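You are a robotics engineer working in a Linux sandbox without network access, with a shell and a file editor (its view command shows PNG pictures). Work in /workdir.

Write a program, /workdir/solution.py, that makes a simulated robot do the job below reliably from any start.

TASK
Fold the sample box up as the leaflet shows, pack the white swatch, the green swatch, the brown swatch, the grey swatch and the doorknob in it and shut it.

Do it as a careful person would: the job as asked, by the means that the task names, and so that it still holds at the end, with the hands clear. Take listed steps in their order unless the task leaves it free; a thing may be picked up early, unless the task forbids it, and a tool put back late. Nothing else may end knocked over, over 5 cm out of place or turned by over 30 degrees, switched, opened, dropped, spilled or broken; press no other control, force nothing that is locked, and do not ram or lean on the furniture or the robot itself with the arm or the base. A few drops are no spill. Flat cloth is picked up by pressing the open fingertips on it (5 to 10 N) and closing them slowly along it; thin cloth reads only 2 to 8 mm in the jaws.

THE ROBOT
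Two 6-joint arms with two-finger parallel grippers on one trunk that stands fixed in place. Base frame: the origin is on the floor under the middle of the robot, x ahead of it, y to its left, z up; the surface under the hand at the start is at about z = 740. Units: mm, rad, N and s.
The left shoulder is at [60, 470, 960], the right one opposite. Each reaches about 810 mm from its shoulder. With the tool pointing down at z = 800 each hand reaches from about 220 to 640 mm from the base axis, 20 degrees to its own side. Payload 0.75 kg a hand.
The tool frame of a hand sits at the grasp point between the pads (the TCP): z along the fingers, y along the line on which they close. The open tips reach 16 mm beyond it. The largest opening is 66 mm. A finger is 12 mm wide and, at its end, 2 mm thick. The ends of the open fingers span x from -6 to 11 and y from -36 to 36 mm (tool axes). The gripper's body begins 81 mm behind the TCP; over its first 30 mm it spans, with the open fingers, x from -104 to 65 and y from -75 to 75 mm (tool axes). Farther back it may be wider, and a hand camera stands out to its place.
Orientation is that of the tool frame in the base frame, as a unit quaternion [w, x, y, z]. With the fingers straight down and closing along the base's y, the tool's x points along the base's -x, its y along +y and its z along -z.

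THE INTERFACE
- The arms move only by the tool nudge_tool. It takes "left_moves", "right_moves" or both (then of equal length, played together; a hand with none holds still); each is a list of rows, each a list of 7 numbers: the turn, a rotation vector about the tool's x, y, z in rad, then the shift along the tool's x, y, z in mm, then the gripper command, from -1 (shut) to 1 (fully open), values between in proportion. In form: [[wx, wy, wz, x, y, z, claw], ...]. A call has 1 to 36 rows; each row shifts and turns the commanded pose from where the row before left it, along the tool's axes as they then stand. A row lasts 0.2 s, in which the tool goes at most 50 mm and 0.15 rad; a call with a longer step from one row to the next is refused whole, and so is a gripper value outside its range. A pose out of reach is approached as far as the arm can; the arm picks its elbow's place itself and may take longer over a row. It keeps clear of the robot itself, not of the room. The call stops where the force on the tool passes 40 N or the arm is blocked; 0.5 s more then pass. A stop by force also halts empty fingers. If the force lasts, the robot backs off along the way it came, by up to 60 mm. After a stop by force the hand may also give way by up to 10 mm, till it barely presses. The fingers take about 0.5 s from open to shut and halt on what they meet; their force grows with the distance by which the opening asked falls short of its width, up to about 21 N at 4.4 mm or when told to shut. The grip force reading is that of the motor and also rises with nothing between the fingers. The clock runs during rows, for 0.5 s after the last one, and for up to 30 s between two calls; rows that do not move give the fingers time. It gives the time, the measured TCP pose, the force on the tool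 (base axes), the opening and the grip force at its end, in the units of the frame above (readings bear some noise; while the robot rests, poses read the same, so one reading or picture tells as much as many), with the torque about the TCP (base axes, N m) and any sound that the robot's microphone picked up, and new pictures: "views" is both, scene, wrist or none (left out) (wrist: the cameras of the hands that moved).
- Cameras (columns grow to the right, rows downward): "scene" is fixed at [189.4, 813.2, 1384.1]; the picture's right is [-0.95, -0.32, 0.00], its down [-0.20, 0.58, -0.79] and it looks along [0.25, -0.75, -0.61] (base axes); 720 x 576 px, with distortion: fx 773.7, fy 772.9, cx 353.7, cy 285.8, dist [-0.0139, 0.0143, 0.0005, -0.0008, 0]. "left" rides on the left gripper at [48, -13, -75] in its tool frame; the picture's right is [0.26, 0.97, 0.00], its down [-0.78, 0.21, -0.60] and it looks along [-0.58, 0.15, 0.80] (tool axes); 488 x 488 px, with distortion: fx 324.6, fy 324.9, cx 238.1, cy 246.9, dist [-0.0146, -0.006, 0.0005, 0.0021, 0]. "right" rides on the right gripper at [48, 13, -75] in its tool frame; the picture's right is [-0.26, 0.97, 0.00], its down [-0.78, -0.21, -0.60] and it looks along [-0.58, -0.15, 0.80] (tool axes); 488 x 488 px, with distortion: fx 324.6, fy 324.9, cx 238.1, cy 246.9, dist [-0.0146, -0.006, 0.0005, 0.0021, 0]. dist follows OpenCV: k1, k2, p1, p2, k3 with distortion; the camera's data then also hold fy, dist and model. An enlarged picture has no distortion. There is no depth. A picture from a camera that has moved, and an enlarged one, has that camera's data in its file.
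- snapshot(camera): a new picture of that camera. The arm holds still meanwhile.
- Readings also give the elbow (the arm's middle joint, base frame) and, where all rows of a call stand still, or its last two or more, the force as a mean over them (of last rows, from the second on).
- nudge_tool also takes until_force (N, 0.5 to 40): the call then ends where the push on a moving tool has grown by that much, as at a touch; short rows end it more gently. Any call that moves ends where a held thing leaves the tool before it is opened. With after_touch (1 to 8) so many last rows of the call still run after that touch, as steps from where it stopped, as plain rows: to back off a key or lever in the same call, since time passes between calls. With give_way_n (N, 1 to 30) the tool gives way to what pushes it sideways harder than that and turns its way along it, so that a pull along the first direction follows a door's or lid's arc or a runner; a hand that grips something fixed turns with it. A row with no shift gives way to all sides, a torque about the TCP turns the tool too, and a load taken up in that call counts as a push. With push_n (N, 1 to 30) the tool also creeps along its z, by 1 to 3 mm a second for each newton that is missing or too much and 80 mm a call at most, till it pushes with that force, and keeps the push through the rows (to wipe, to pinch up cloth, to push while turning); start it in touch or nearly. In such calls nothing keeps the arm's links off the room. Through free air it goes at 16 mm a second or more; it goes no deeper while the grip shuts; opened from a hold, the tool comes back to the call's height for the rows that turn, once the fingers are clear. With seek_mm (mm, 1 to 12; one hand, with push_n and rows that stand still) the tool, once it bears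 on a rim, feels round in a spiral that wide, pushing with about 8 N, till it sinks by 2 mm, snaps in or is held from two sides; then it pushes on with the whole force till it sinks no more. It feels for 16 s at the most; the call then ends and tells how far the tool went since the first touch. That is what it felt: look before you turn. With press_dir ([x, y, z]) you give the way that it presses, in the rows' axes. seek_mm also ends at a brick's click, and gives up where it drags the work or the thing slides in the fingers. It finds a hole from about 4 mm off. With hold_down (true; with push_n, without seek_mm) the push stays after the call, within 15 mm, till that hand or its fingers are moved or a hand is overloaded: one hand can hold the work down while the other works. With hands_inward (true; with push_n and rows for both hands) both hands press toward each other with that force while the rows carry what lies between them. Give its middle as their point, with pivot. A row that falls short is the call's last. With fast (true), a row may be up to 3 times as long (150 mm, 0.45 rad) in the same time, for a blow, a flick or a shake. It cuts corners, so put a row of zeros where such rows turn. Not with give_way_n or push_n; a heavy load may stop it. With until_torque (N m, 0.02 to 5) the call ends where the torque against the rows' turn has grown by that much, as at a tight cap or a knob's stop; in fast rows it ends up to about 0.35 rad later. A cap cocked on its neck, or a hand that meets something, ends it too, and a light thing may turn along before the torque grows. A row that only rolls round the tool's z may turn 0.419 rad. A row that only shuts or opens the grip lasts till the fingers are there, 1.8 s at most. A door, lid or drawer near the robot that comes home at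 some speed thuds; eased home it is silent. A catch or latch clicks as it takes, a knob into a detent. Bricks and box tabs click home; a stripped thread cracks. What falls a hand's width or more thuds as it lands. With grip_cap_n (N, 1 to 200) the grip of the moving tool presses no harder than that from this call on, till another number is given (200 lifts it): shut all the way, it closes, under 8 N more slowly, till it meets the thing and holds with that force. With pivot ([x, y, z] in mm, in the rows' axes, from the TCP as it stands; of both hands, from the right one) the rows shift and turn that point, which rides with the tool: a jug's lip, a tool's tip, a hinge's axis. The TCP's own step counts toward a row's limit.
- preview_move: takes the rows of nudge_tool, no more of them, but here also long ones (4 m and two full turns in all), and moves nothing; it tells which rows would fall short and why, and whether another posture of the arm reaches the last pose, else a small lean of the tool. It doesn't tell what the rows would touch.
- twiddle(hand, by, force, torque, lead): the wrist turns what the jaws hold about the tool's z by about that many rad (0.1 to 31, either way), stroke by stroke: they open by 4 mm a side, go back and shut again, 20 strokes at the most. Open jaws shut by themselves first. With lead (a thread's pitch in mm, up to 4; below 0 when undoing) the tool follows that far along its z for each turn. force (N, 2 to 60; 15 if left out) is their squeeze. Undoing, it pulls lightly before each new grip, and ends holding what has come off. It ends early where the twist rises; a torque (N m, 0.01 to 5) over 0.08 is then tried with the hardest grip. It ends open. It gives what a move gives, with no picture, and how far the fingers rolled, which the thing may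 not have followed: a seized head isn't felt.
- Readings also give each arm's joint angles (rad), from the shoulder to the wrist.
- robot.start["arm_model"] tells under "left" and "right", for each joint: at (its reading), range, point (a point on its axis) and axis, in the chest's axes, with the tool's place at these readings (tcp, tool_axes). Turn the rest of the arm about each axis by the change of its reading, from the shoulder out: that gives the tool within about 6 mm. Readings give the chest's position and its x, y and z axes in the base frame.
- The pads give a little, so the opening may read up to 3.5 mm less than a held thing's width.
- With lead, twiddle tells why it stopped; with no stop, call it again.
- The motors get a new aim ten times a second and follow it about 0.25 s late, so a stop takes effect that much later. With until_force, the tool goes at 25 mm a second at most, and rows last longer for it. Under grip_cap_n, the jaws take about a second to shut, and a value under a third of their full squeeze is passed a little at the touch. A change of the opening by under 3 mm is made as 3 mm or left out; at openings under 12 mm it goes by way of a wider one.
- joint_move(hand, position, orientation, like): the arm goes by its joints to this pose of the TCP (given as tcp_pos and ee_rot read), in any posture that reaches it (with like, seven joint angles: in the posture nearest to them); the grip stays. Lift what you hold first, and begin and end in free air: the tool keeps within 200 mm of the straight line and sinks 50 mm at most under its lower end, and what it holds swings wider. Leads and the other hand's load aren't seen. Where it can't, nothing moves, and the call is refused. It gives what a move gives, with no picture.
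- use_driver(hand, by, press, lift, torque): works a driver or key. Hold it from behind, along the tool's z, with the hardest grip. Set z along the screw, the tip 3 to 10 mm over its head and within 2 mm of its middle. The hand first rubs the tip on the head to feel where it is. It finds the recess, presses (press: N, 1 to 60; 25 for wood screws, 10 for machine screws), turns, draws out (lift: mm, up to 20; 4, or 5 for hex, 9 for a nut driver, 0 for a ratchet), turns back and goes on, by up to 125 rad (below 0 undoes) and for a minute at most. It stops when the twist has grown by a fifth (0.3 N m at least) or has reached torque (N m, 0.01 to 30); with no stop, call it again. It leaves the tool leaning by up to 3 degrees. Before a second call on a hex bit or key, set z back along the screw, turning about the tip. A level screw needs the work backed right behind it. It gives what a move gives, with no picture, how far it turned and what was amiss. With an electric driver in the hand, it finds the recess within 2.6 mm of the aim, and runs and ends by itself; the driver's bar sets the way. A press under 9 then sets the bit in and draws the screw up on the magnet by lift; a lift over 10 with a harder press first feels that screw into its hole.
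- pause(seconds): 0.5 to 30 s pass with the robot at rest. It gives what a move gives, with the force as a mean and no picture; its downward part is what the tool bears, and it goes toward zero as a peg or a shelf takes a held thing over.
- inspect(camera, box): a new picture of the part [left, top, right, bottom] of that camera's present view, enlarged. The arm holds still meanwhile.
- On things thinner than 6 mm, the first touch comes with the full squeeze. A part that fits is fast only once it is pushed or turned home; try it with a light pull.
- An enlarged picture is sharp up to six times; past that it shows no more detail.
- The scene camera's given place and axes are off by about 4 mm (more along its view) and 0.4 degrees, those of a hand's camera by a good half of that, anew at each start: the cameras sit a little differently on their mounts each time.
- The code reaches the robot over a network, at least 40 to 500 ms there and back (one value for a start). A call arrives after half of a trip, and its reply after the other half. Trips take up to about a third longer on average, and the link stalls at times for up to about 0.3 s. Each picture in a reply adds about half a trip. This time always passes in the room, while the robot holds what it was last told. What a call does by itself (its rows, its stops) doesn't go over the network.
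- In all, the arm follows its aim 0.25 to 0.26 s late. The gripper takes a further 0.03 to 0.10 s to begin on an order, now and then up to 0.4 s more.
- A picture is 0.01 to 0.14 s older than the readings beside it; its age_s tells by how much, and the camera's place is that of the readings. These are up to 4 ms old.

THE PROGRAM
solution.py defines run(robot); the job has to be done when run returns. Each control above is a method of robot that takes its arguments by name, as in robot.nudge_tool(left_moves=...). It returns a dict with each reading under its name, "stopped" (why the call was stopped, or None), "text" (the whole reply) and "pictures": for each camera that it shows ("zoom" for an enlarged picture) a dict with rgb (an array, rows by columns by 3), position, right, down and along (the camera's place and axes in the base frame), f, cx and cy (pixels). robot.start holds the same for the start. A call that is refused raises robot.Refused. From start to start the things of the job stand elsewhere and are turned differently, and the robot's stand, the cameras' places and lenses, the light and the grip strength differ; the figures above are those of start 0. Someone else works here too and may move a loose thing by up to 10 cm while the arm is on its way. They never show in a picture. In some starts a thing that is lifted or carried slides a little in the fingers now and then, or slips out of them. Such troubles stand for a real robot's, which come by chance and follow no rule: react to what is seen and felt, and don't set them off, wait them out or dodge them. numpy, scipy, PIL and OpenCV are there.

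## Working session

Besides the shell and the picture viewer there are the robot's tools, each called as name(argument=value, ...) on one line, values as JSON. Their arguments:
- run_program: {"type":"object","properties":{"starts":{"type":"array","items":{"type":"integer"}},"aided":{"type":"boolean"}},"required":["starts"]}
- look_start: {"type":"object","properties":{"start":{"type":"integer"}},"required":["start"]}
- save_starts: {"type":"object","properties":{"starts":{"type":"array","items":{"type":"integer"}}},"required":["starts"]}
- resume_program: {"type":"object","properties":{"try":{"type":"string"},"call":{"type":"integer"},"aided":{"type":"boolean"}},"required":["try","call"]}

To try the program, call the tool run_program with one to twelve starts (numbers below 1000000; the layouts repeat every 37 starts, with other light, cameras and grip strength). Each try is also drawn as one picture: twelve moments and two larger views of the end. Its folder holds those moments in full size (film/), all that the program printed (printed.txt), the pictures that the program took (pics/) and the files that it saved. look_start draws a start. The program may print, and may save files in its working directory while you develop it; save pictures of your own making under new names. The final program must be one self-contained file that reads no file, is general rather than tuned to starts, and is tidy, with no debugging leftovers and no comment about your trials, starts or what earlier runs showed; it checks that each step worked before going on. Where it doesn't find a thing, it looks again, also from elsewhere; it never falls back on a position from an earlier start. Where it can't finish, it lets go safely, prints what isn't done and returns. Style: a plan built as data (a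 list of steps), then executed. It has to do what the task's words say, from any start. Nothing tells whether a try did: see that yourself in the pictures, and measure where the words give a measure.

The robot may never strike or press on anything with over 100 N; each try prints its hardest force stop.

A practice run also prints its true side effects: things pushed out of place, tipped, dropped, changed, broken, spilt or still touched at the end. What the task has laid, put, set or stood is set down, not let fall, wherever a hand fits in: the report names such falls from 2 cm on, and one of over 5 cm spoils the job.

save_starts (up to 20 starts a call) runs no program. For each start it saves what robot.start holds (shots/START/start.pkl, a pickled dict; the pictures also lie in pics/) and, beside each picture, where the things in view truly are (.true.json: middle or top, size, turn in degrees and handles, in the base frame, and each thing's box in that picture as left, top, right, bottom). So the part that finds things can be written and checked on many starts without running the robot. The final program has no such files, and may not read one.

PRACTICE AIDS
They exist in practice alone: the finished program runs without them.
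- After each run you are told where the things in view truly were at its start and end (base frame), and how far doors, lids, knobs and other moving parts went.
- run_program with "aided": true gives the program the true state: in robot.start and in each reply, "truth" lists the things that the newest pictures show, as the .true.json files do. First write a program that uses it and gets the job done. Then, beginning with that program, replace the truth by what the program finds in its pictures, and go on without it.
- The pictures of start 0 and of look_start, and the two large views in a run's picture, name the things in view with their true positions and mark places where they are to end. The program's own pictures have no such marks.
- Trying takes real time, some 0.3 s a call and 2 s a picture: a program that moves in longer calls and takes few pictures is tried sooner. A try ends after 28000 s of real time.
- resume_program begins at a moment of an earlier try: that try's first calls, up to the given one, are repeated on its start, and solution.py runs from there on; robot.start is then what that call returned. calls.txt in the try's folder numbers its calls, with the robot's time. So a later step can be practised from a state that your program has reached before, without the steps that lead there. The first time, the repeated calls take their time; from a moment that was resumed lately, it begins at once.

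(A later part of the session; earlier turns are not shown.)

```bash
cd /workdir; cat src/e_rig.py
```

```text
# ---------------------------------------------------------------------------- moving about

FINGER_BALLS = np.array([(0, 2, 11, 5), (0, 6, -3, 8), (-1, 11, -20, 13), (-3, 15, -42, 19), (-4, 14, -62, 20)])
HAND_BALLS = np.array([(0, -55, -87, 22), (0, -20, -87, 22), (0, 20, -87, 22), (0, 55, -87, 22),
                       (0, 0, -120, 36), (0, 0, -160, 36), (0, 0, -200, 42), (30, 0, -100, 15),
                       (-60, 0, -115, 28), (-95, 0, -117, 28)])
PLATFORM_EDGE, PLATFORM_TOP, EASEL_FOOT, EASEL_HALF_WIDTH = 180, 833, 615, 345
PLATFORM = np.array([(x, y, PLATFORM_TOP) for x, y in ((-200, -620), (184, -620), (184, 620), (-200, 620))])
SIGHT_LEAN = 17.5 * DEG
BOX_VIEWS = [('left', (0, 60), 0), ('right', (0, -120), 0), ('left', (0, 0), 60), ('right', (0, -60), -60),
             ('left', (-60, 120), -60), ('right', (-60, -200), 60)]
DETOURS = [(0, np.inf), (30, np.inf), (70, np.inf), (30, 480), (70, 480), (130, np.inf), (130, 480)]
HOME = {hand: pose(aim(DOWN, [-1, 0, 0]), [290, 0.8 * SHOULDER[hand][1], 980]) for hand in HANDS}


def hand_balls(tool, width, camera_side=0):
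    """Rows of (x, y, z, radius): balls that fill a hand."""
    finger = FINGER_BALLS + [0, width / 2, 0, 0]
    balls = np.vstack([finger, finger * [1, -1, 1, 1], HAND_BALLS, [54, camera_side, -85, 16]])
    return np.c_[place(tool, balls[:, :3]), balls[:, 3]]


def body(arm, tool, q, width):
    """Balls that fill a hand and its arm."""
    shoulder, elbow, wrist = chain(arm.hand, q)[1][1:4]
    parts = np.array([0.2, 0.4, 0.6, 0.8, 1])[:, None]
    return np.vstack([hand_balls(tool, width, arm.mount[1, 3]),
                      np.c_[wrist + (elbow - wrist) * parts, [48, 48, 35, 35, 45]],
                      np.c_[elbow + (shoulder - elbow) * parts, [45] * 5]])


def gap(balls, others):
    if not len(others):
        return np.inf
    return (cdist(balls[:, :3], others[:, :3]) - balls[:, 3:] - others[:, 3]).min()


def room(balls, easel=EASEL_FOOT):
    """The least gap between some balls and the robot's platform, the table and the leaflet's easel."""
    x, y, z, radius = balls.T
    platform = np.hypot(np.maximum(x - PLATFORM_EDGE, 0), np.maximum(z - PLATFORM_TOP, 0)) - radius
    leaflet = np.maximum(easel + 0.3 * (z - TABLE) - x, np.abs(y) - EASEL_HALF_WIDTH) - radius
    return min(platform.min(), leaflet.min(), (z - TABLE - radius + 8)[radius > 20].min())


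def standing_card(box, skip=()):
    points = box.points(skip)
    points = points[points[:, 2] > TABLE + 10]
    return np.c_[points, np.full(len(points), CARD / 2)]


def as_way(item):
    return item if isinstance(item, Way) else Way(item)


Choice = namedtuple('Choice', 'cost hand option balls')


class Rig:
    """Moves the arms about the room and keeps the belief up to date."""

    def __init__(self, robot):
        self.robot, self.reply = robot, robot.start
        self.belief = Belief(robot.start)
        self.arms = self.belief.arms
        self.engaged, self.carrier, self.carried_from = set(), None, None
        self.guesses, self.clicks = [], 0

    @property
    def box(self):
        return self.belief.box()

    def take(self, reply):
        self.reply = reply
        self.clicks += sum(line.count('click') for line in reply['text'].splitlines() if line.startswith('heard'))
        for hand, arm in self.arms.items():
            arm.q = read_joints(reply, hand)

    def width(self, hand):
        return self.reply[f'{hand}_width']

    def load(self, hand):
        return self.reply[f'{hand}_ft_force'][2]

    def body(self, hand):
        arm = self.arms[hand]
        return body(arm, arm.tool(), arm.q, self.width(hand))

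    def wait(self, seconds):
        self.take(self.robot.pause(seconds=seconds))

    def send(self, hand, rows, **options):
        self.take(self.robot.nudge_tool(**{f'{hand}_moves': rows}, **options))

    def move(self, hand, *ways, step=30, hold=1, free=False, grip=200):
        """Takes a hand through waypoints. `free` says that it touches nothing at the end."""
        arm, idle = self.arms[hand], self.arms[OTHER[hand]]
        plan = arm.schedule([as_way(way) for way in ways], step)
        plan, done, before = plan + plan[-1:] * hold, 0, arm.q
        arm.set_off()
        while done < len(plan):
            rows, owners, idle_at = [], [], idle.q
            while done < len(plan) and len(rows) <= 31:
                rows += arm.rows_to(*plan[done])
                owners += [done] * (len(rows) - len(owners))
                done += 1
            self.send(hand, rows, grip_cap_n=grip)
            reason = self.reply['stopped']
            if reason:
                row = re.search(r'row (\d+)', reason)
                done = owners[min(int(row.group(1)), len(owners)) - 1] if row else owners[-1]
                sag, friction = droop(hand, arm.q)
                play = np.abs(arm.play + friction)
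                arm.stopped(np.clip(plan[max(done - 1, 0)][0], arm.q + sag - play, arm.q + sag + play), self.load(hand))
                arm.target, arm.force = arm.q, np.zeros(3)
                idle.stopped(idle_at + droop(idle.hand, idle_at)[0], self.load(idle.hand))
                self.send(idle.hand, idle.rows_to(idle.target, idle.width, idle.force))
                if 'left the tool' not in reason:
                    raise Trouble(f'the {hand} hand met something hard')
                if self.carrier == hand:
                    raise Trouble(f'something slipped out of the {hand} hand')
        if norm(arm.goal()[:3, 3] - arm.tool()[:3, 3]) > 20:
            raise Trouble(f'the {hand} hand did not get where it was sent')
        arm.learn(before, free)

    def press(self, hand, force):
        """Leans on what the hand touches, from where it is."""
        self.arms[hand].target = self.arms[hand].q
        self.move(hand, Way(force=DOWN * force, rows=3))

    def land(self, hand, tool, force):
        self.move(hand, raised(tool, 14), free=True)
        self.move(hand, raised(tool, -1), step=4)
        self.press(hand, min(force, 10))
        if force > 10:
            self.press(hand, force)

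    def leave(self, hand, height):
        """Takes the load off the hand where it is, and lifts it."""
        arm = self.arms[hand]
        arm.target, tool = arm.q, arm.tool()
        self.engaged.discard(hand)
        self.move(hand, Way(tool, rows=2), Way(raised(tool, 8), step=5), raised(tool, height))

    def rate(self, hand, path, width, clear_of, card, easel):
        """What a path costs in joint range and room, and the balls that it sweeps; None if it won't do."""
        arm, ways = self.arms[hand], [as_way(way) for way in path]
        joints = [arm.joints(way.tool) for way in ways]
        if any(q is None for q in joints):
            return None
        joints = np.array(joints)
        margin = min((joints - JOINT_MIN).min(), (JOINT_MAX - joints).min(),
                     joints[:, 4].min() - 0.15, (joints[:, 2].min() - 0.35) / 2) / DEG
        if margin < 1 or np.abs(np.diff(joints, axis=0)).max(initial=0) > 2:
            return None
        balls = np.vstack([body(arm, way.tool, q, width if way.width is None else way.width)
                           for way, q in zip(ways, joints)])
        gaps = np.array([room(balls, easel), gap(balls, clear_of), gap(balls, card)])
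        if (gaps < [-10, 5, -6]).any():
            return None
        return 0.6 * max(15 - margin, 0) + np.maximum([20, 40, 10] - gaps, 0) @ [1, 0.5, 2], balls

    def choose(self, hands, options, path, width=OPEN, clear_of=(), card=(), easel=EASEL_FOOT):
        """The hand and the option, of a dict of options and their costs, whose path is the easiest."""
        clear_of = np.vstack([np.reshape(clear_of, (-1, 4)), *map(self.body, self.engaged - set(hands))])
        best = None
        for option, cost in sorted(options.items(), key=lambda entry: entry[1]):
            if best and cost >= best.cost:
                break
            ways = path(*option)
            for hand in hands:
                rating = self.rate(hand, ways, width, clear_of, card, easel)
                if rating and (not best or cost + rating[0] < best.cost):
                    best = Choice(cost + rating[0], hand, option, rating[1])
        if not best:
            raise Trouble('there is no way to reach the place')
        return best

    def route(self, hand, goal, rise, farthest):
        """Frames that lead to the goal by the joints, that far above its higher end and drawn in to an x."""
        arm, ends = self.arms[hand], []
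        top = max(arm.goal()[2, 3], goal[2, 3]) + rise
        for end in (arm.goal(), goal):
            high = moved(end, [min(farthest - end[0, 3], 0), 0, top - end[2, 3]])
            ends.append(high if rise and arm.reaches(high) else end)
        first, last = (arm.joints(end) for end in ends)
        if first is None or last is None:
            raise Trouble(f'the {hand} arm cannot reach that far')
        frames, floor = [], min(end[2, 3] for end in ends)
        for part in np.linspace(0, 1, int(np.abs(last - first).max() / 0.2) + 3):
            frame = arm.tool(first + (last - first) * part)
            lifted = raised(frame, max(floor - frame[2, 3], 0))
            frames.append(lifted if arm.reaches(lifted) else frame)
        return frames[1:] if not rise else frames + [goal]

    def travel(self, hand, goal, width=None):
        """Takes a hand to a frame through free air, and the other one out of its way."""
        arm, other, card = self.arms[hand], OTHER[hand], standing_card(self.box)
        span = max(arm.width, width or 0)

        def swept(frames):
            balls = [body(arm, frame, arm.joints(frame), span) for frame in frames]
            if self.carrier == hand:
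                balls += [[*place(frame, [0, y, 8]), 16] for frame in frames for y in (-25, 0, 25)]
                balls += [[*place(frame, [x, 0, 8]), 16] for frame in frames for x in (-30, 30)]
            return np.vstack(balls)

        def gaps(frames):
            balls = swept(frames)
            return np.array([room(balls), gap(balls, card), gap(balls, self.body(other))])

        routes = [self.route(hand, goal, *detour) for detour in DETOURS]
        self.make_room(hand, swept(routes[0]))
        wanted = np.minimum([15, 15, 30], gaps([arm.goal(), goal]) - 3)
        lack = [max((wanted - gaps(frames)).max(), 0) for frames in routes]
        if min(lack) > 15:
            raise Trouble(f'the {hand} arm has no free way')
        self.move(hand, *[Way(frame, width) for frame in routes[np.argmin(lack)]], step=40, free=True)

    def park(self, hand):
        if norm(self.arms[hand].goal()[:3, 3] - HOME[hand][:3, 3]) > 30:
            self.travel(hand, HOME[hand])

    def make_room(self, hand, balls):
        other = OTHER[hand]
        if other not in self.engaged and not np.array_equal(self.arms[other].goal(), HOME[other]):
            if gap(balls, self.body(other)) < 45:
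                self.park(other)

    def shot(self, name, reply=None):
        """A picture of a camera, new unless a reply is given, with the robot itself blanked out."""
        reply = reply or self.robot.snapshot(camera=name)
        shot = Shot(name, reply['pictures'][name], self.arms[name].q if name in HANDS else None)
        to_camera, robot = inverse(self.belief.camera(shot)), np.zeros(shot.redness.shape, 'u1')
        for hand, arm in self.arms.items():
            if hand == name:
                for side in (-1, 1):
                    corners = (FINGER + [0, self.width(hand) / 2, 0]) * [1, side, 1]
                    pixels = shot.pixels(place(to_camera @ arm.tool(), corners))
                    cv2.fillConvexPoly(robot, cv2.convexHull(pixels.astype('i4')), 1)
                continue
            for *centre, radius in self.body(hand):
                seen = place(to_camera, centre)
                if seen[2] > radius + 20:
                    size = int((radius + 6) * shot.focal[0] / seen[2])
                    cv2.circle(robot, shot.pixels(seen).astype(int).tolist(), size, 1, -1)
        slab = clip_near(place(to_camera, PLATFORM))
        if len(slab):
            cv2.fillConvexPoly(robot, shot.pixels(slab).astype('i4'), 1)
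        margin = 11 if name == 'scene' or self.belief.gauged else 35
        shot.redness[cv2.dilate(robot, np.ones((margin, margin))) > 0] = np.nan
        return shot

    def view(self, hand, target, distance, roll=None, tilt=10):
        """Takes a picture in whose open part the target lies, from about that roll and tilt."""
        arm = self.arms[hand]
        heading = np.arctan2(*(target - SHOULDER[hand])[1::-1])

        def path(lean, turn, length):
            line = rot_z(heading) @ rot_y(np.pi - lean * DEG)
            axes = line @ rot_z(turn * DEG) @ rot_y(SIGHT_LEAN)
            return [pose(axes, target - line[:, 2] * length - axes @ arm.mount[:3, 3])]

        roll = np.clip(arm.q[5] / DEG, -60, 60) if roll is None else roll
        options = {(tilt + lean, roll + turn, distance + more): abs(lean) / 8 + abs(turn) / 15 + abs(more) / 20
                   for lean in (-15, 0, 10, 20, 35) for turn in (-90, -45, 0, 45, 90) for more in (-40, 0, 60)}
        choice = self.choose([hand], options, path, card=standing_card(self.box))
        self.travel(hand, path(*choice.option)[0], OPEN)
        return self.shot(hand)

    def foresee(self, folds, spread=5, otherwise=()):
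        """Notes the fold angles that a move should leave, and those that it may leave if it fails."""
        self.guesses = otherwise or [{name: self.box.folds[name] for name in folds}]
        for name, angle in folds.items():
            self.belief.expect(name, angle, spread)

    def look(self, hand):
        """Refines the box's place and folds from where the hand is; tells whether the picture fits."""
        self.belief.loosen(3, 1)
        return self.belief.see(self.shot(hand), self.guesses)

    def find_box(self):
        """Looks for the box afresh, with the scene camera and from above."""
        belief, fitting = self.belief, 0
        for hand in HANDS:
            self.park(hand)
        belief.loosen(50, 12, 5)
        belief.see(self.shot('scene'), self.guesses, (130, 30))
        for hand, (u, v), roll in BOX_VIEWS:
            shot = self.view(hand, place(self.box.frame, [u, v, 30]), 320, roll)
            lost = belief.spread(belief.SPOT.start) > 20
            fitting += bool(belief.see(shot, self.guesses, (130, 30) if lost else (30, 8)))
            if fitting == 2:
                return
        raise Trouble('the box is not to be seen as it should be')

    def check(self, hand):
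        """Looks at the box from where the hand is, and from farther off if that shows too little."""
        if self.look(hand):
            return
        for roll in (0, 60, -60):
            shot = self.view(hand, place(self.box.frame, [0, 0, 30]), 280, roll)
            self.belief.loosen(8, 2, 3)
            if self.belief.see(shot, self.guesses, (30, 8)):
                return
        raise Trouble('the box is not where it was')

    def approach(self, hand, hover, width):
        """Takes a hand to hover(), a frame that depends on the box, and looks at the box from there."""
        before = self.box.spot
        self.travel(hand, hover(), width)
        if self.look(hand) is False:
            self.check(hand)
        if norm(self.box.spot[:2] - before[:2]) > 25:
            raise Trouble('the box has moved')
        if norm(hover()[:3, 3] - self.arms[hand].goal()[:3, 3]) > 6:
            self.travel(hand, hover(), width)

    def let_go(self):
        """Sets down what is carried, and takes both hands off whatever they touch."""
        if self.carrier and self.width(self.carrier) > 20:
            self.travel(self.carrier, raised(self.carried_from, 40))
            self.move(self.carrier, self.carried_from, step=8)
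        self.carrier = None
        for hand in sorted(HANDS, key=lambda hand: self.arms[hand].width == 0):
            arm = self.arms[hand]
            if gap(self.body(hand), standing_card(self.box)) > 40 and arm.tool()[2, 3] > TABLE + 90:
                continue
            arm.target, tool = arm.q, arm.tool()
            width = self.width(hand)
            with suppress(Trouble):
                self.move(hand, Way(tool, min(width + 20, OPEN) if width > 1 else 0, rows=3))
                self.move(hand, backed(tool, 60), step=15)
            with suppress(Trouble):
                self.move(hand, raised(arm.goal(), 60))
        self.engaged.clear()
```

```bash
cd /workdir; cat src/f_fold.py
```

```text
# ---------------------------------------------------------------------------- holding and sliding

FACINGS = (1, -1)
FACING_OPTIONS = {(facing,): 0 for facing in FACINGS}
WAYSIDE = np.array([372.0, 5, 0])


def tips(axes, point, across=0, along=0):
    """The tool's frame when its tips, this far across and along from their middle, are at a point."""
    return pose(axes, point - axes @ [TIP_CENTRE + along, across, TIP])


def astride(crease, stance, roll, point, outward=0):
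    """The tool's frame with its jaws across a crease, rolled about it by an angle.

    The stance is (place along the crease, lean along it, facing). `point` is y + iz in the crease's
    frame: where the tips are, taken `outward` from their middle.
    """
    along, lean, facing = stance
    axes = rot_x(roll * DEG) @ rot_y(lean * DEG) @ np.diag([facing, -facing, -1])
    return crease @ tips(axes, [along, point.real, point.imag], -facing * outward, 5 * facing * np.sign(lean))


def stances(places, leans, lean_cost):
    return {(along, lean, facing): 0.3 * rank + lean_cost * abs(lean)
            for rank, along in enumerate(places) for lean in leans for facing in FACINGS}


def seated(job, hand, crease, stance, depth):
    """With the inner tip on the card: the crease's frame as if that tip were at `depth`, and its true depth."""
    planned = astride(crease, stance, 0, -depth + 1j, -OPEN / 2)
    tip = place(inverse(planned) @ crease, [stance[0], -depth, 1])
    along, y, z = place(inverse(crease) @ job.arms[hand].tool(), tip)
    return crease @ pose(at=[along - stance[0], y + depth, z - 1]), -y


def pinch(job, hand, tool):
    """Goes to a frame astride a flap and shuts the jaws on it."""
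    job.move(hand, tool, step=15, free=True)
    job.move(hand, Way(width=0, rows=3), hold=2)
    if not 0.8 < job.width(hand) < 9:
        raise Trouble('the fingers have missed the card')


def hold_down(job, hand, spots, clear_of, force):
    """Keeps the box in place with shut fingertips, at one of some spots of its flat parts."""
    def path(rank, tilt, swing, roll):
        point = place(job.box.frame, [*spots[rank], CARD])
        heading = np.arctan2(*(point - SHOULDER[hand])[1::-1])
        axes = rot_z(heading + swing * DEG) @ rot_y(np.pi - tilt * DEG) @ rot_z(roll * DEG)
        tool = raised(tips(axes, point), np.abs(axes[2, :2]) @ [5, 2])
        return [raised(tool, 70), tool]

    options = {(rank, tilt, swing, roll): 0.3 * rank + 0.08 * tilt + 0.005 * abs(roll)
               for rank in range(len(spots)) for tilt in (10, 20, 30, 40) for swing in (-40, -20, 0, 20, 40)
               for roll in (0, 90, -90, 150, -150)}
    option = job.choose([hand], options, path, 0, clear_of, standing_card(job.box)).option
    job.approach(hand, lambda: path(*option)[0], 0)
    job.land(hand, path(*option)[1], force)
    job.engaged.add(hand)


def slide(job, station):
    """Takes the box by a raised side wall and slides it to a spot, or first to where both hands reach it."""
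    goals = [station] + [WAYSIDE] * int(norm(job.box.spot[:2] - WAYSIDE[:2]) > 15)

    def astride_wall(wall, stance):
        angle = job.box.folds[wall]
        return astride(job.box.crease(wall), stance, angle - 90, 24 * turned(angle))

    def path(rank, wall, *stance):
        box = job.box
        grasp = inverse(box.frame) @ astride_wall(wall, stance)
        frames = [on_table(box.spot + (goals[rank] - box.spot) * part) @ grasp for part in np.linspace(0, 1, 5)]
        return [raised(frames[0], 60), *frames, raised(frames[-1], 60)]

    options = {}
    for wall in SIDES:
        card = standing_card(job.box, (wall,))
        for stance, cost in stances((0, 20, -20, 40, -40, 60, -60, 72, -72), range(-30, 31, 10), 0.15).items():
            if job.box.folds[wall] > 55 and gap(hand_balls(astride_wall(wall, stance), 30), card) > 3:
                options.update({(rank, wall, *stance): 30 * rank + cost for rank in range(len(goals))})
    _, hand, option, balls = job.choose(HANDS, options, path, 40)
    job.make_room(hand, balls)
    job.approach(hand, lambda: path(*option)[0], 43)
    _, grasp, *frames, above = path(*option)
    pinch(job, hand, grasp)
    job.belief.loosen(8, 3)
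    job.move(hand, *[raised(frame, 1) for frame in frames], step=8)
    job.belief.mean[Belief.SPOT] = goals[option[0]]
    job.move(hand, Way(width=33, rows=3), above)
    job.check(hand)


def bring_box(job, station):
    """Sees to it that the box lies at a station (x, y, yaw in degrees)."""
    goal = np.array(station) * [1, 1, DEG]
    for _ in range(4):
        off = job.box.spot - goal
        if norm(off[:2]) < 10 and abs(off[2]) < 4 * DEG:
            return
        slide(job, goal)
    raise Trouble('the box does not follow the hand')


# ---------------------------------------------------------------------------- creasing flaps

SIDES = ('near side', 'far side')
Flap = namedtuple('Flap', 'length places last_stroke')
FLAPS = {
    'near side': Flap(51, (0, 20, -20, 40, -40, 60, -60, 72, -72), 137),
    'far side': Flap(51, (0, -20, 20, -40, 40, -60, 60), 137),
    'top': Flap(50.1, (-15, 0, 15), 122),
    'near wing': Flap(42.5, (-235, -250, -220), 164),
    'far wing': Flap(42.5, (250, 235, 265), 164),
    'tuck': Flap(42.7, (0, 15, -15), 122),
}
TOP_WIDTH = 6.8
STEEPEST_ROLL = 45


def bend_of(box, name):
    """A flap's angle; the top of the front wall and the inner wall count as one flap."""
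    return box.folds[name] + (box.folds['inner'] if name == 'top' else 0)


def creased(job, name, goal):
    return bend_of(job.box, name) >= goal


def section(name, angle):
    """The root and the edge of a flap's outer face, as y + iz in its crease's frame."""
    root = TOP_WIDTH * turned(angle / 2) if name == 'top' else 0
    return root + turned(angle) * (np.array([0, FLAPS[name].length]) - 0.5j * CARD)


def opening(name, angle, depth, roll):
    """The opening at which the outer finger meets a flap, with the inner tip `depth` inside its crease."""
    root, edge = (section(name, angle) + depth - 0.5j * CARD) * turned(-roll)
    at_tip = np.interp(0, [root.imag, edge.imag], [root.real, edge.real]) if root.imag < 0 < edge.imag else -np.inf
    return max(edge.real - edge.imag * np.tan(5 * DEG), at_tip)


def first_roll(angle):
    return np.interp(angle, [1, 4, 12, 40], [-2.6, -2.2, 0, 3])


def stroke_depth(name, angle):
    """How far inside the crease the inner tip can stand, with the outer one clear of the flap's edge."""
    margin = 4 if name == 'top' else 6.5 if angle < 20 else 4
    deepest = 11 if angle < 5 else FLAPS[name].length * (0.8 if FLAPS[name].last_stroke < 160 else 0.88)
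    return min(OPEN - section(name, angle)[1].real - margin, deepest)


def stroke_rolls(name, depth, start, end):
    """(angle, roll) pairs at which the outer finger carries the flap's edge along without sliding."""
    def edge(angle):
        return section(name, angle)[1] + depth - 0.5j * CARD

    first = first_roll(start)
    height = max((edge(start) * turned(-first)).imag, 0)
    for angle in np.linspace(start, end, max(2, int((end - start) / 6) + 1)):
        roll = (np.angle(edge(angle)) - np.arcsin(min(1, height / abs(edge(angle))))) / DEG
        least = np.interp(angle - start, [0, 35], [first, STEEPEST_ROLL]) if start > 45 else first
        yield angle, np.clip(roll, least, STEEPEST_ROLL)


def expect_bend(job, name, angle, spread):
    inner = bend_of(job.box, name) - job.box.folds[name]
    job.foresee({name: angle - inner}, spread, [{name: other} for other in (0, 15, 32, 50, 68)])


def stroke(job, hand, name, stance):
    """Bends a flap further: the inner fingertip pins the card while the hand rolls round it."""
    start, crease = bend_of(job.box, name), job.box.crease(name)
    if start < 26:
        end, grip, squeeze, dwell = (41 if name == 'top' else 25 if start < 5 else start + 49), 7, 8, 3
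    elif start < 50:
        end, grip, squeeze, dwell = 120, 12, 4, 1
    else:
        end, grip, squeeze, dwell = FLAPS[name].last_stroke, 200, 0, 5
    depth = stroke_depth(name, start)
    springs_to = max(0.59 * end - (13 if name == 'top' else 0.5 if dwell > 3 else 5.5), start)

    def at(roll, width):
        return astride(crease, stance, roll, -depth + 1j, -width / 2)

    job.move(hand, raised(at(first_roll(start), OPEN), section(name, start)[1].imag + 14))
    job.land(hand, at(first_roll(start), OPEN), 22)
    crease, true_depth = seated(job, hand, crease, stance, depth)
    away = max(unit((crease[:3, 3] - SHOULDER[hand]) * [1, 1, 0]) @ crease[:3, 1], 0)
    ways = []
    for angle, roll in stroke_rolls(name, true_depth, start, end):
        width = opening(name, angle, true_depth, roll)
        if start < 50:
            force = DOWN * (24 + 5 * away - 4 * (end > 100)) - crease[:3, 1] * (3 + 5 * away)
        else:
            force = DOWN * np.interp(angle, [90, 150], [17, 22])
        ways.append(Way(at(roll, width), width - squeeze, force))
    job.move(hand, replace(ways[0], force=DOWN * 20, rows=2), step=3, hold=3, grip=grip)
    if name == 'top' and start < 26 and job.width(hand) < opening(name, start, 1, first_roll(start)):
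        raise Trouble('the fingertip is too near the crease')
    expect_bend(job, name, springs_to, 3 + 0.12 * (springs_to - start))
    job.move(hand, *ways[1:], step=7, hold=2, grip=grip)
    if start < 26 and job.width(hand) < ways[-1].width + 1:
        expect_bend(job, name, start, 4)
    job.wait(dwell)
    width = min(job.width(hand) + 25, OPEN)
    tip = inverse(crease) @ job.arms[hand].tool() @ inverse(ways[-1].tool) @ crease
    crease = crease @ pose(at=[0, place(tip, [stance[0], -depth, 1])[1] + depth, 0])
    job.move(hand, Way(at(roll, width), width, DOWN * 10), Way(at(3, OPEN), OPEN, DOWN * 10), step=8)
    job.leave(hand, section(name, springs_to)[1].imag + 14)
    aside = moved(job.arms[hand].goal(), crease[:3, :3] @ [0, -35, 10])
    if springs_to > 55 and job.arms[hand].reaches(aside):
        job.move(hand, aside)
    job.belief.loosen(2, 1)
    job.check(hand)


def crease_path(job, name, goal, stance):
    """Where the hand waits above a flap, and the extremes of its strokes on the way to an angle."""
    crease, angle, deepest = job.box.crease(name), bend_of(job.box, name), stroke_depth(name, goal - 15)
    extremes = [(-2.6, stroke_depth(name, angle), 66), (20, 9, 66), (34, 9, 60)]
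    if goal > 26:
        extremes += [(45, 9, 50), (45, deepest, 45), (45, deepest, 10)]
    frames = [astride(crease, stance, roll, 1.5j - depth, -width / 2) for roll, depth, width in extremes]
    return [raised(frames[0], section(name, angle)[1].imag + 50), *frames]


def choose_crease(job, name, goal):
    options = stances(FLAPS[name].places, range(-30, 31, 6), 0.5)
    return job.choose(HANDS, options, lambda *stance: crease_path(job, name, goal, stance))


def crease_flap(job, name, goal):
    """Creases a flap stroke by stroke, until it stays at an angle."""
    _, hand, stance, balls = choose_crease(job, name, goal)
    job.make_room(hand, balls)
    job.approach(hand, lambda: crease_path(job, name, goal, stance)[0], OPEN)
    for _ in range(8):
        if creased(job, name, goal):
            return
        hover = crease_path(job, name, goal, stance)[0]
        if norm(hover[:2, 3] - job.arms[hand].goal()[:2, 3]) > 85 or job.arms[hand].goal()[2, 3] > TABLE + 130:
            job.travel(hand, hover, OPEN)
        stroke(job, hand, name, stance)
    raise Trouble(f'the {name} does not stay up')


def first_side(job):
    """Raises the side wall that is easier to reach where the blank lies, enough to have a handle on it."""
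    goals, costs = {'near side': 58, 'far side': 74}, {}
    for name in SIDES:
        with suppress(Trouble):
            costs[name] = choose_crease(job, name, 74).cost - 0.5 * job.box.folds[name]
    if not costs:
        raise Trouble('neither side wall can be reached')
    name = min(costs, key=costs.get)
    crease_flap(job, name, goals[name])


def prise_top(job, hand):
    """Breaks the crease below the top strip, from under the inner wall while the other hand pins the front wall.

    A squeeze on the inner wall's edge may break its own crease instead, so that only opens a gap.
    """
    def way(stance, tip, force=0j):
        crease = job.box.crease('top')
        return Way(astride(crease, stance, -50, tip, 25), 50, crease[:3, :3] @ [0, force.real, force.imag])

    def path(*stance):
        arc = [way(stance, turned(angle) * (28 - 2j), turned(angle) * 1j * force)
               for angle, force in ((15, 0), (30, 4), (45, 8), (60, 9), (72, 9), (84, 9))]
        return [way(stance, 72 + 50j), way(stance, 72), way(stance, 45, -3j), way(stance, 30, -2), *arc]

    crease_flap(job, 'top', 6)
    if creased(job, 'top', 26):
        return
    _, _, stance, balls = job.choose([hand], stances((-25, 25), (0,), 0), path)
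    upright = standing_card(job.box.folded({'top': 92}), set(PANELS) - {'inner'})
    hold_down(job, OTHER[hand], [(u, 122) for u in (0, 15, -15, 30, -30)], np.vstack([balls, upright]), 28)
    job.approach(hand, lambda: path(*stance)[0].tool, 50)
    _, landing, *ways = path(*stance)
    job.land(hand, landing.tool, 4)
    expect_bend(job, 'top', 37, 8)
    job.move(hand, *ways, step=5)
    job.wait(4)
    away = backed(ways[3].tool, 65)
    job.move(hand, *ways[-2:3:-1], Way(ways[3].tool), Way(away, step=20), Way(raised(away, 40), step=20), step=8)
    job.leave(OTHER[hand], 80)
    job.check(hand)
    if not creased(job, 'top', 26):
        raise Trouble('the inner wall has not come up')


def turn_ear(job, name, hand, end, spots):
    """Pinches an ear and swings it in past square, while the other hand holds the blank."""
    side, height = PANELS[name].parent, 15 if end < 140 else 31

    def frames(facing, lean, angles):
        for angle in angles:
            flap = job.box.folded({side: 89, name: angle}).flap(name)
            point = place(flap, [np.sign(flap[2, 0]) * (PANELS[side].crease + height), 42, 0])
            z = DOWN + unit((point - SHOULDER[hand]) * [1, 1, 0]) * np.tan(lean * DEG)
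            yield tips(aim(z - flap[:3, 2] * (z @ flap[:3, 2]), flap[:3, 1] * facing), point)

    def path(facing, lean):
        swing = list(frames(facing, lean, np.linspace(job.box.folds[name], end, 12)))
        return [raised(swing[0], 75 - height), *swing]

    options = {(facing, lean): 0.1 * lean for facing in FACINGS for lean in (0, 12, 24)}
    _, _, option, balls = job.choose([hand], options, path, 30)
    hold_down(job, OTHER[hand], spots, balls, 16)
    job.approach(hand, lambda: path(*option)[0], 43)
    _, grasp, *swing = path(*option)
    pinch(job, hand, grasp)
    rest = 0.58 * end
    job.foresee({name: rest})
    job.move(hand, *swing, step=10)
    job.wait(5)
    back = list(frames(*option, np.linspace(end, rest + 3, 5)))
    job.move(hand, *back[1:], Way(width=23, rows=3), Way(raised(back[-1], 85 - height), step=25), step=12)
    job.check(hand)
    job.leave(OTHER[hand], 80)
    if job.box.folds[name] < rest - 20:
        raise Trouble(f'the {name} has not stayed in')


# ---------------------------------------------------------------------------- the double front wall

WALL_HEIGHT, FORK_PLACE = 51.2, 40
LOCKED = {'front': 89.5, 'top': 90, 'inner': 90, 'near side': 89.5, 'far side': 89.5,
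          'near front ear': 90, 'far front ear': 90}
SPRUNG = [{'front': front, 'top': top, 'inner': inner, 'near side': 78, 'far side': 78,
           'near front ear': 78, 'far front ear': 78}
          for front in (35, 52) for top, inner in ((40, 0), (60, 0), (60, 30), (60, 55))]


class Brace:
    """A hand that stands astride a side wall and holds it upright, so that its ear lies low."""
    DEPTH = 35

    def __init__(self, job, hand, name, places, clear_of):
        def path(roll, *stance):
            return [astride(job.box.crease(name), stance, roll, 1.5j - self.DEPTH, -width / 2)
                    for width in (OPEN, opening(name, 90, self.DEPTH, roll))]

        options = {(roll, *stance): cost + 0.1 * roll for roll in (6, 15, 25)
                   for stance, cost in stances(places, range(-30, 31, 10), 0.1).items()}
        option = job.choose([hand], options, path, 60, clear_of, standing_card(job.box, (name,))).option
        job.approach(hand, lambda: raised(path(*option)[0], 70), OPEN)
        job.land(hand, path(*option)[0], 20)
        job.engaged.add(hand)
        self.job, self.hand, self.name, self.roll, self.stance = job, hand, name, option[0], option[1:]
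        self.crease, self.depth = seated(job, hand, job.box.crease(name), self.stance, self.DEPTH)

    def way(self, width, force):
        return Way(astride(self.crease, self.stance, self.roll, 1j - self.DEPTH, -width / 2), width, force)

    def hold(self, angle, press=20, push=0):
        """Holds the wall at an angle, pressing the floor down and pushing it towards the front."""
        way = self.way(opening(self.name, angle, self.depth, self.roll), self.job.box.frame[:3, :3] @ [0, push, -press])
        self.job.move(self.hand, replace(way, width=way.width + 1.5, rows=2), step=3)
        self.job.belief.expect(self.name, angle - 3, 3)

    def place(self):
        return place(self.job.arms[self.hand].tool(), [TIP_CENTRE, 0, TIP])[:2]

    def release(self):
        self.job.move(self.hand, self.way(OPEN, DOWN * 12), step=5)
        self.job.leave(self.hand, 80)


def at_front(job, facing, outer_tip, roll, width, force=0j):
    """A waypoint astride the front wall; the tip and the force are y + iz in its crease's frame."""
    crease = job.box.crease('front')
    return Way(astride(crease, (FORK_PLACE, 0, facing), roll, outer_tip, width / 2), width,
               crease[:3, :3] @ [0, force.real, force.imag])


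def under_front(job, facing, angle, force):
    """The outer tip of the open jaws holds the front wall at an angle."""
    return at_front(job, facing, turned(angle) * (43 - 0.5j * CARD), np.interp(angle, [50, 80], [-53, -58]), OPEN, force)


def over_front(job, facing, angle, reach, height, force):
    """The outer tip holds the front wall upright; the inner one has the inner wall rolled to an angle."""
    top = WALL_HEIGHT + TOP_WIDTH * turned(min(88, angle - 8))
    outer_tip = CARD / 2 + 1j * height
    span = outer_tip - 1j * (top + turned(angle) * (reach - 0.5j * CARD))
    return at_front(job, facing, outer_tip, min(np.angle(span) / DEG, 0), abs(span), force)


def entry_path(job, facing):
    """The outer finger slips under the front wall and raises it."""
    entry = turned(job.box.folds['front']) * (43 - 17j)
    entry = entry.real + 1j * max(entry.imag, 6)
    return ([at_front(job, facing, entry + offset, -52, OPEN) for offset in (35 + 65j, 35 + 27j, 0)]
            + [under_front(job, facing, 62, -4 + 2j), under_front(job, facing, 80, -8 + 2j)])


def fork_path(job, facing):
    """With the front wall upright, the inner finger lays its top level."""
    return [over_front(job, facing, 60, 28, 41, -10 + 0j), over_front(job, facing, 70, 30, 38, -8 - 12j)]


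def roll_path(job, facing):
    """The jaws close and stand up, and so roll the inner wall down over the ears."""
    keys = ((95, 32, 34, -1 - 6j), (115, 33, 30, -1 - 8j), (130, 34, 26, -1 - 9j), (145, 35, 22, -9j))
    return [over_front(job, facing, *key) for key in keys] + [at_front(job, facing, 1.5 + 16j, 0, 28, -3j)]


def lift_path(job, facing):
    """The front wall is drawn up by the inner wall."""
    box, frames = job.box, []
    for part in np.linspace(0, 1, 8):
        front, top = box.folds['front'], box.folds['top']
        flap = box.folded({'front': front + (72 - front) * part, 'top': top - 5 * part}).flap('inner')
        frames.append(tips(aim(-flap[:3, 1], flap[:3, 0] * facing), place(flap, [-30, 26, 0])))
    return [backed(frames[0], 45), *frames]


def lift_front(job, hand, facing):
    job.approach(hand, lambda: lift_path(job, facing)[0], 43)
    _, *frames = lift_path(job, facing)
    pinch(job, hand, frames[0])
    job.foresee({'front': 35, 'top': job.box.folds['top'] - 3}, 4)
    job.move(hand, *frames[1:], step=10)
    job.wait(5)
    away = backed(frames[-4], 45)
    job.move(hand, *frames[-2:-5:-1], Way(width=43, rows=3), Way(away, step=25), raised(away, 30), step=12)
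    job.check(hand)
    if job.box.folds['front'] < 22:
        raise Trouble('the front wall has not come up')


def stand_front(job, hand, facing, brace):
    """Pushes the front wall against the side wall's end, harder and harder, as the box gives way."""
    job.approach(hand, lambda: entry_path(job, facing)[0].tool, OPEN)
    _, lower, *ways = entry_path(job, facing)
    job.engaged.add(hand)
    job.foresee({'front': 86, 'top': 73, 'inner': 3, 'near front ear': 100, 'far front ear': 90}, 4, SPRUNG)
    job.move(hand, replace(lower, step=15), ways[0], step=7)
    held_at, lag = brace.place(), np.inf
    job.move(hand, *ways[1:], step=7)
    for force in (10, 13, 16, 19, 22):
        job.move(hand, replace(under_front(job, facing, 90.5, 2j - force), rows=2), step=5)
        job.wait(2)
        job.belief.mean[Belief.SPOT][:2] += brace.place() - held_at
        held_at = brace.place()
        lag = (job.arms[hand].tool() - under_front(job, facing, 90.5, 0j).tool)[:3, 3] @ job.box.frame[:3, 1]
        if lag < 3:
            break
    if lag > 6:
        raise Trouble('the front wall does not come upright')
    job.wait(3)


def follow(job, hand, ways):
    """Rolls the inner wall along a path, and checks that the jaws could close on the way."""
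    job.move(hand, *ways, step=7)
    if job.width(hand) > ways[-1].width + 7:
        raise Trouble('the inner wall does not roll over')


def roll_over(job, hand):
    """Raises the front wall and rolls the inner wall over both ears; returns the facing of the hand that holds it."""
    helper, flat = OTHER[hand], job.box.folds['front'] < 22

    def whole_path(facing):
        return entry_path(job, facing)[2:] + fork_path(job, facing) + roll_path(job, facing)

    lift = job.choose([hand], FACING_OPTIONS, lambda facing: lift_path(job, facing), 30) if flat else None
    _, _, (facing,), balls = job.choose([hand], FACING_OPTIONS, whole_path)
    early = np.vstack([hand_balls(way.tool, way.width) for way in entry_path(job, facing) + fork_path(job, facing)])
    brace = Brace(job, helper, 'far side', (20, 35, 0), np.vstack([early, lift.balls]) if flat else early)
    brace.hold(89)
    if flat:
        lift_front(job, hand, *lift.option)
    brace.hold(90, 27, 5)
    stand_front(job, hand, facing, brace)
    follow(job, hand, fork_path(job, facing))
    brace.hold(92, 27, 3)
    job.wait(3)
    brace.release()
    job.belief.loosen(7, 2, 3)
    brace = Brace(job, helper, 'near side', (-20, -35, 0), balls)
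    if job.box.folds['front'] < 70:
        raise Trouble('the front wall has fallen back')
    brace.hold(92)
    follow(job, hand, roll_path(job, facing))
    job.foresee({**LOCKED, 'top': 97, 'inner': 50}, 2, SPRUNG)
    brace.release()
    return facing


def straddle_path(job, facing):
    return [at_front(job, facing, 12 + 1j * height, 0, 56) for height in (90, 16)]


def straddle_front(job, hand):
    """Sets the open jaws over the double wall as it stands, and returns their facing."""
    facing, = job.choose([hand], FACING_OPTIONS, lambda facing: straddle_path(job, facing)).option
    job.approach(hand, lambda: straddle_path(job, facing)[0].tool, 56)
    job.move(hand, straddle_path(job, facing)[1], step=12, free=True)
    job.engaged.add(hand)
    return facing


def squeeze_tabs(job, hand, facing):
    """Draws the inner wall's foot along the floor, easing its load, until the tabs are over their slots."""
    job.move(hand, at_front(job, facing, 1.5 + 5j, 0, 29, -2 - 6j), step=4, hold=3)
    tip = place(inverse(job.box.crease('front')) @ job.arms[hand].tool(), [0, 0, TIP])

    def squeeze(width, force, drop=0):
        job.move(hand, replace(at_front(job, facing, 1.5 + 1j * (tip[2] - drop), 0, width, force), width=0),
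                 step=4, hold=3)

    for width, force in ((22, 0j), (20, 10j), (16, 10 + 12j), (12, 20 + 12j), (10, 22 + 16j),
                         (10, 25 + 18j), (10, 27 + 12j), (10, 27 + 20j)):
        squeeze(width, force)
        job.wait(3)
        if job.width(hand) < 5:
            raise Trouble('the inner wall has slipped from the fingers')
        if job.width(hand) < 12:
            squeeze(9, 16 + 8j)
            job.wait(2)
            squeeze(9, 10 - 20j, 2)
            return
    raise Trouble('the tabs have not reached their slots')


def press_tabs(job, hand, facing):
    """Lets go of the double wall and presses on its top."""
    job.foresee(LOCKED, 1, SPRUNG)
    job.arms[hand].target = job.arms[hand].q
    job.move(hand, Way(width=40, rows=3))
    job.leave(hand, 80)
    job.belief.loosen(4, 2)
    job.check(hand)
    if job.box.folds['front'] < 80:
        raise Trouble('the front wall has sprung open')
    on_top = at_front(job, facing, -3.4 + 54j, 0, 0).tool
    job.move(hand, Way(raised(on_top, 25), 0, rows=3))
    job.land(hand, on_top, 32)
    job.wait(3)
    job.leave(hand, 70)


def lock_front(job, hand):
    """Rolls the front wall over the ears, and works its tabs into their slots until they click."""
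    facing = (roll_over if job.box.folds['front'] < 80 else straddle_front)(job, hand)
    hold_down(job, OTHER[hand], [(FORK_PLACE + u, v) for u, v in ((0, 20), (0, 0), (0, -20), (-20, -20))], (), 32)
    squeeze_tabs(job, hand, facing)
    press_tabs(job, hand, facing)
    job.leave(OTHER[hand], 80)
    job.check(hand)
    if not front_locked(job, hand):
        raise Trouble('the tabs have not clicked home')


def front_locked(job, _):
    return job.clicks > 0 and job.box.folds['front'] > 80
```

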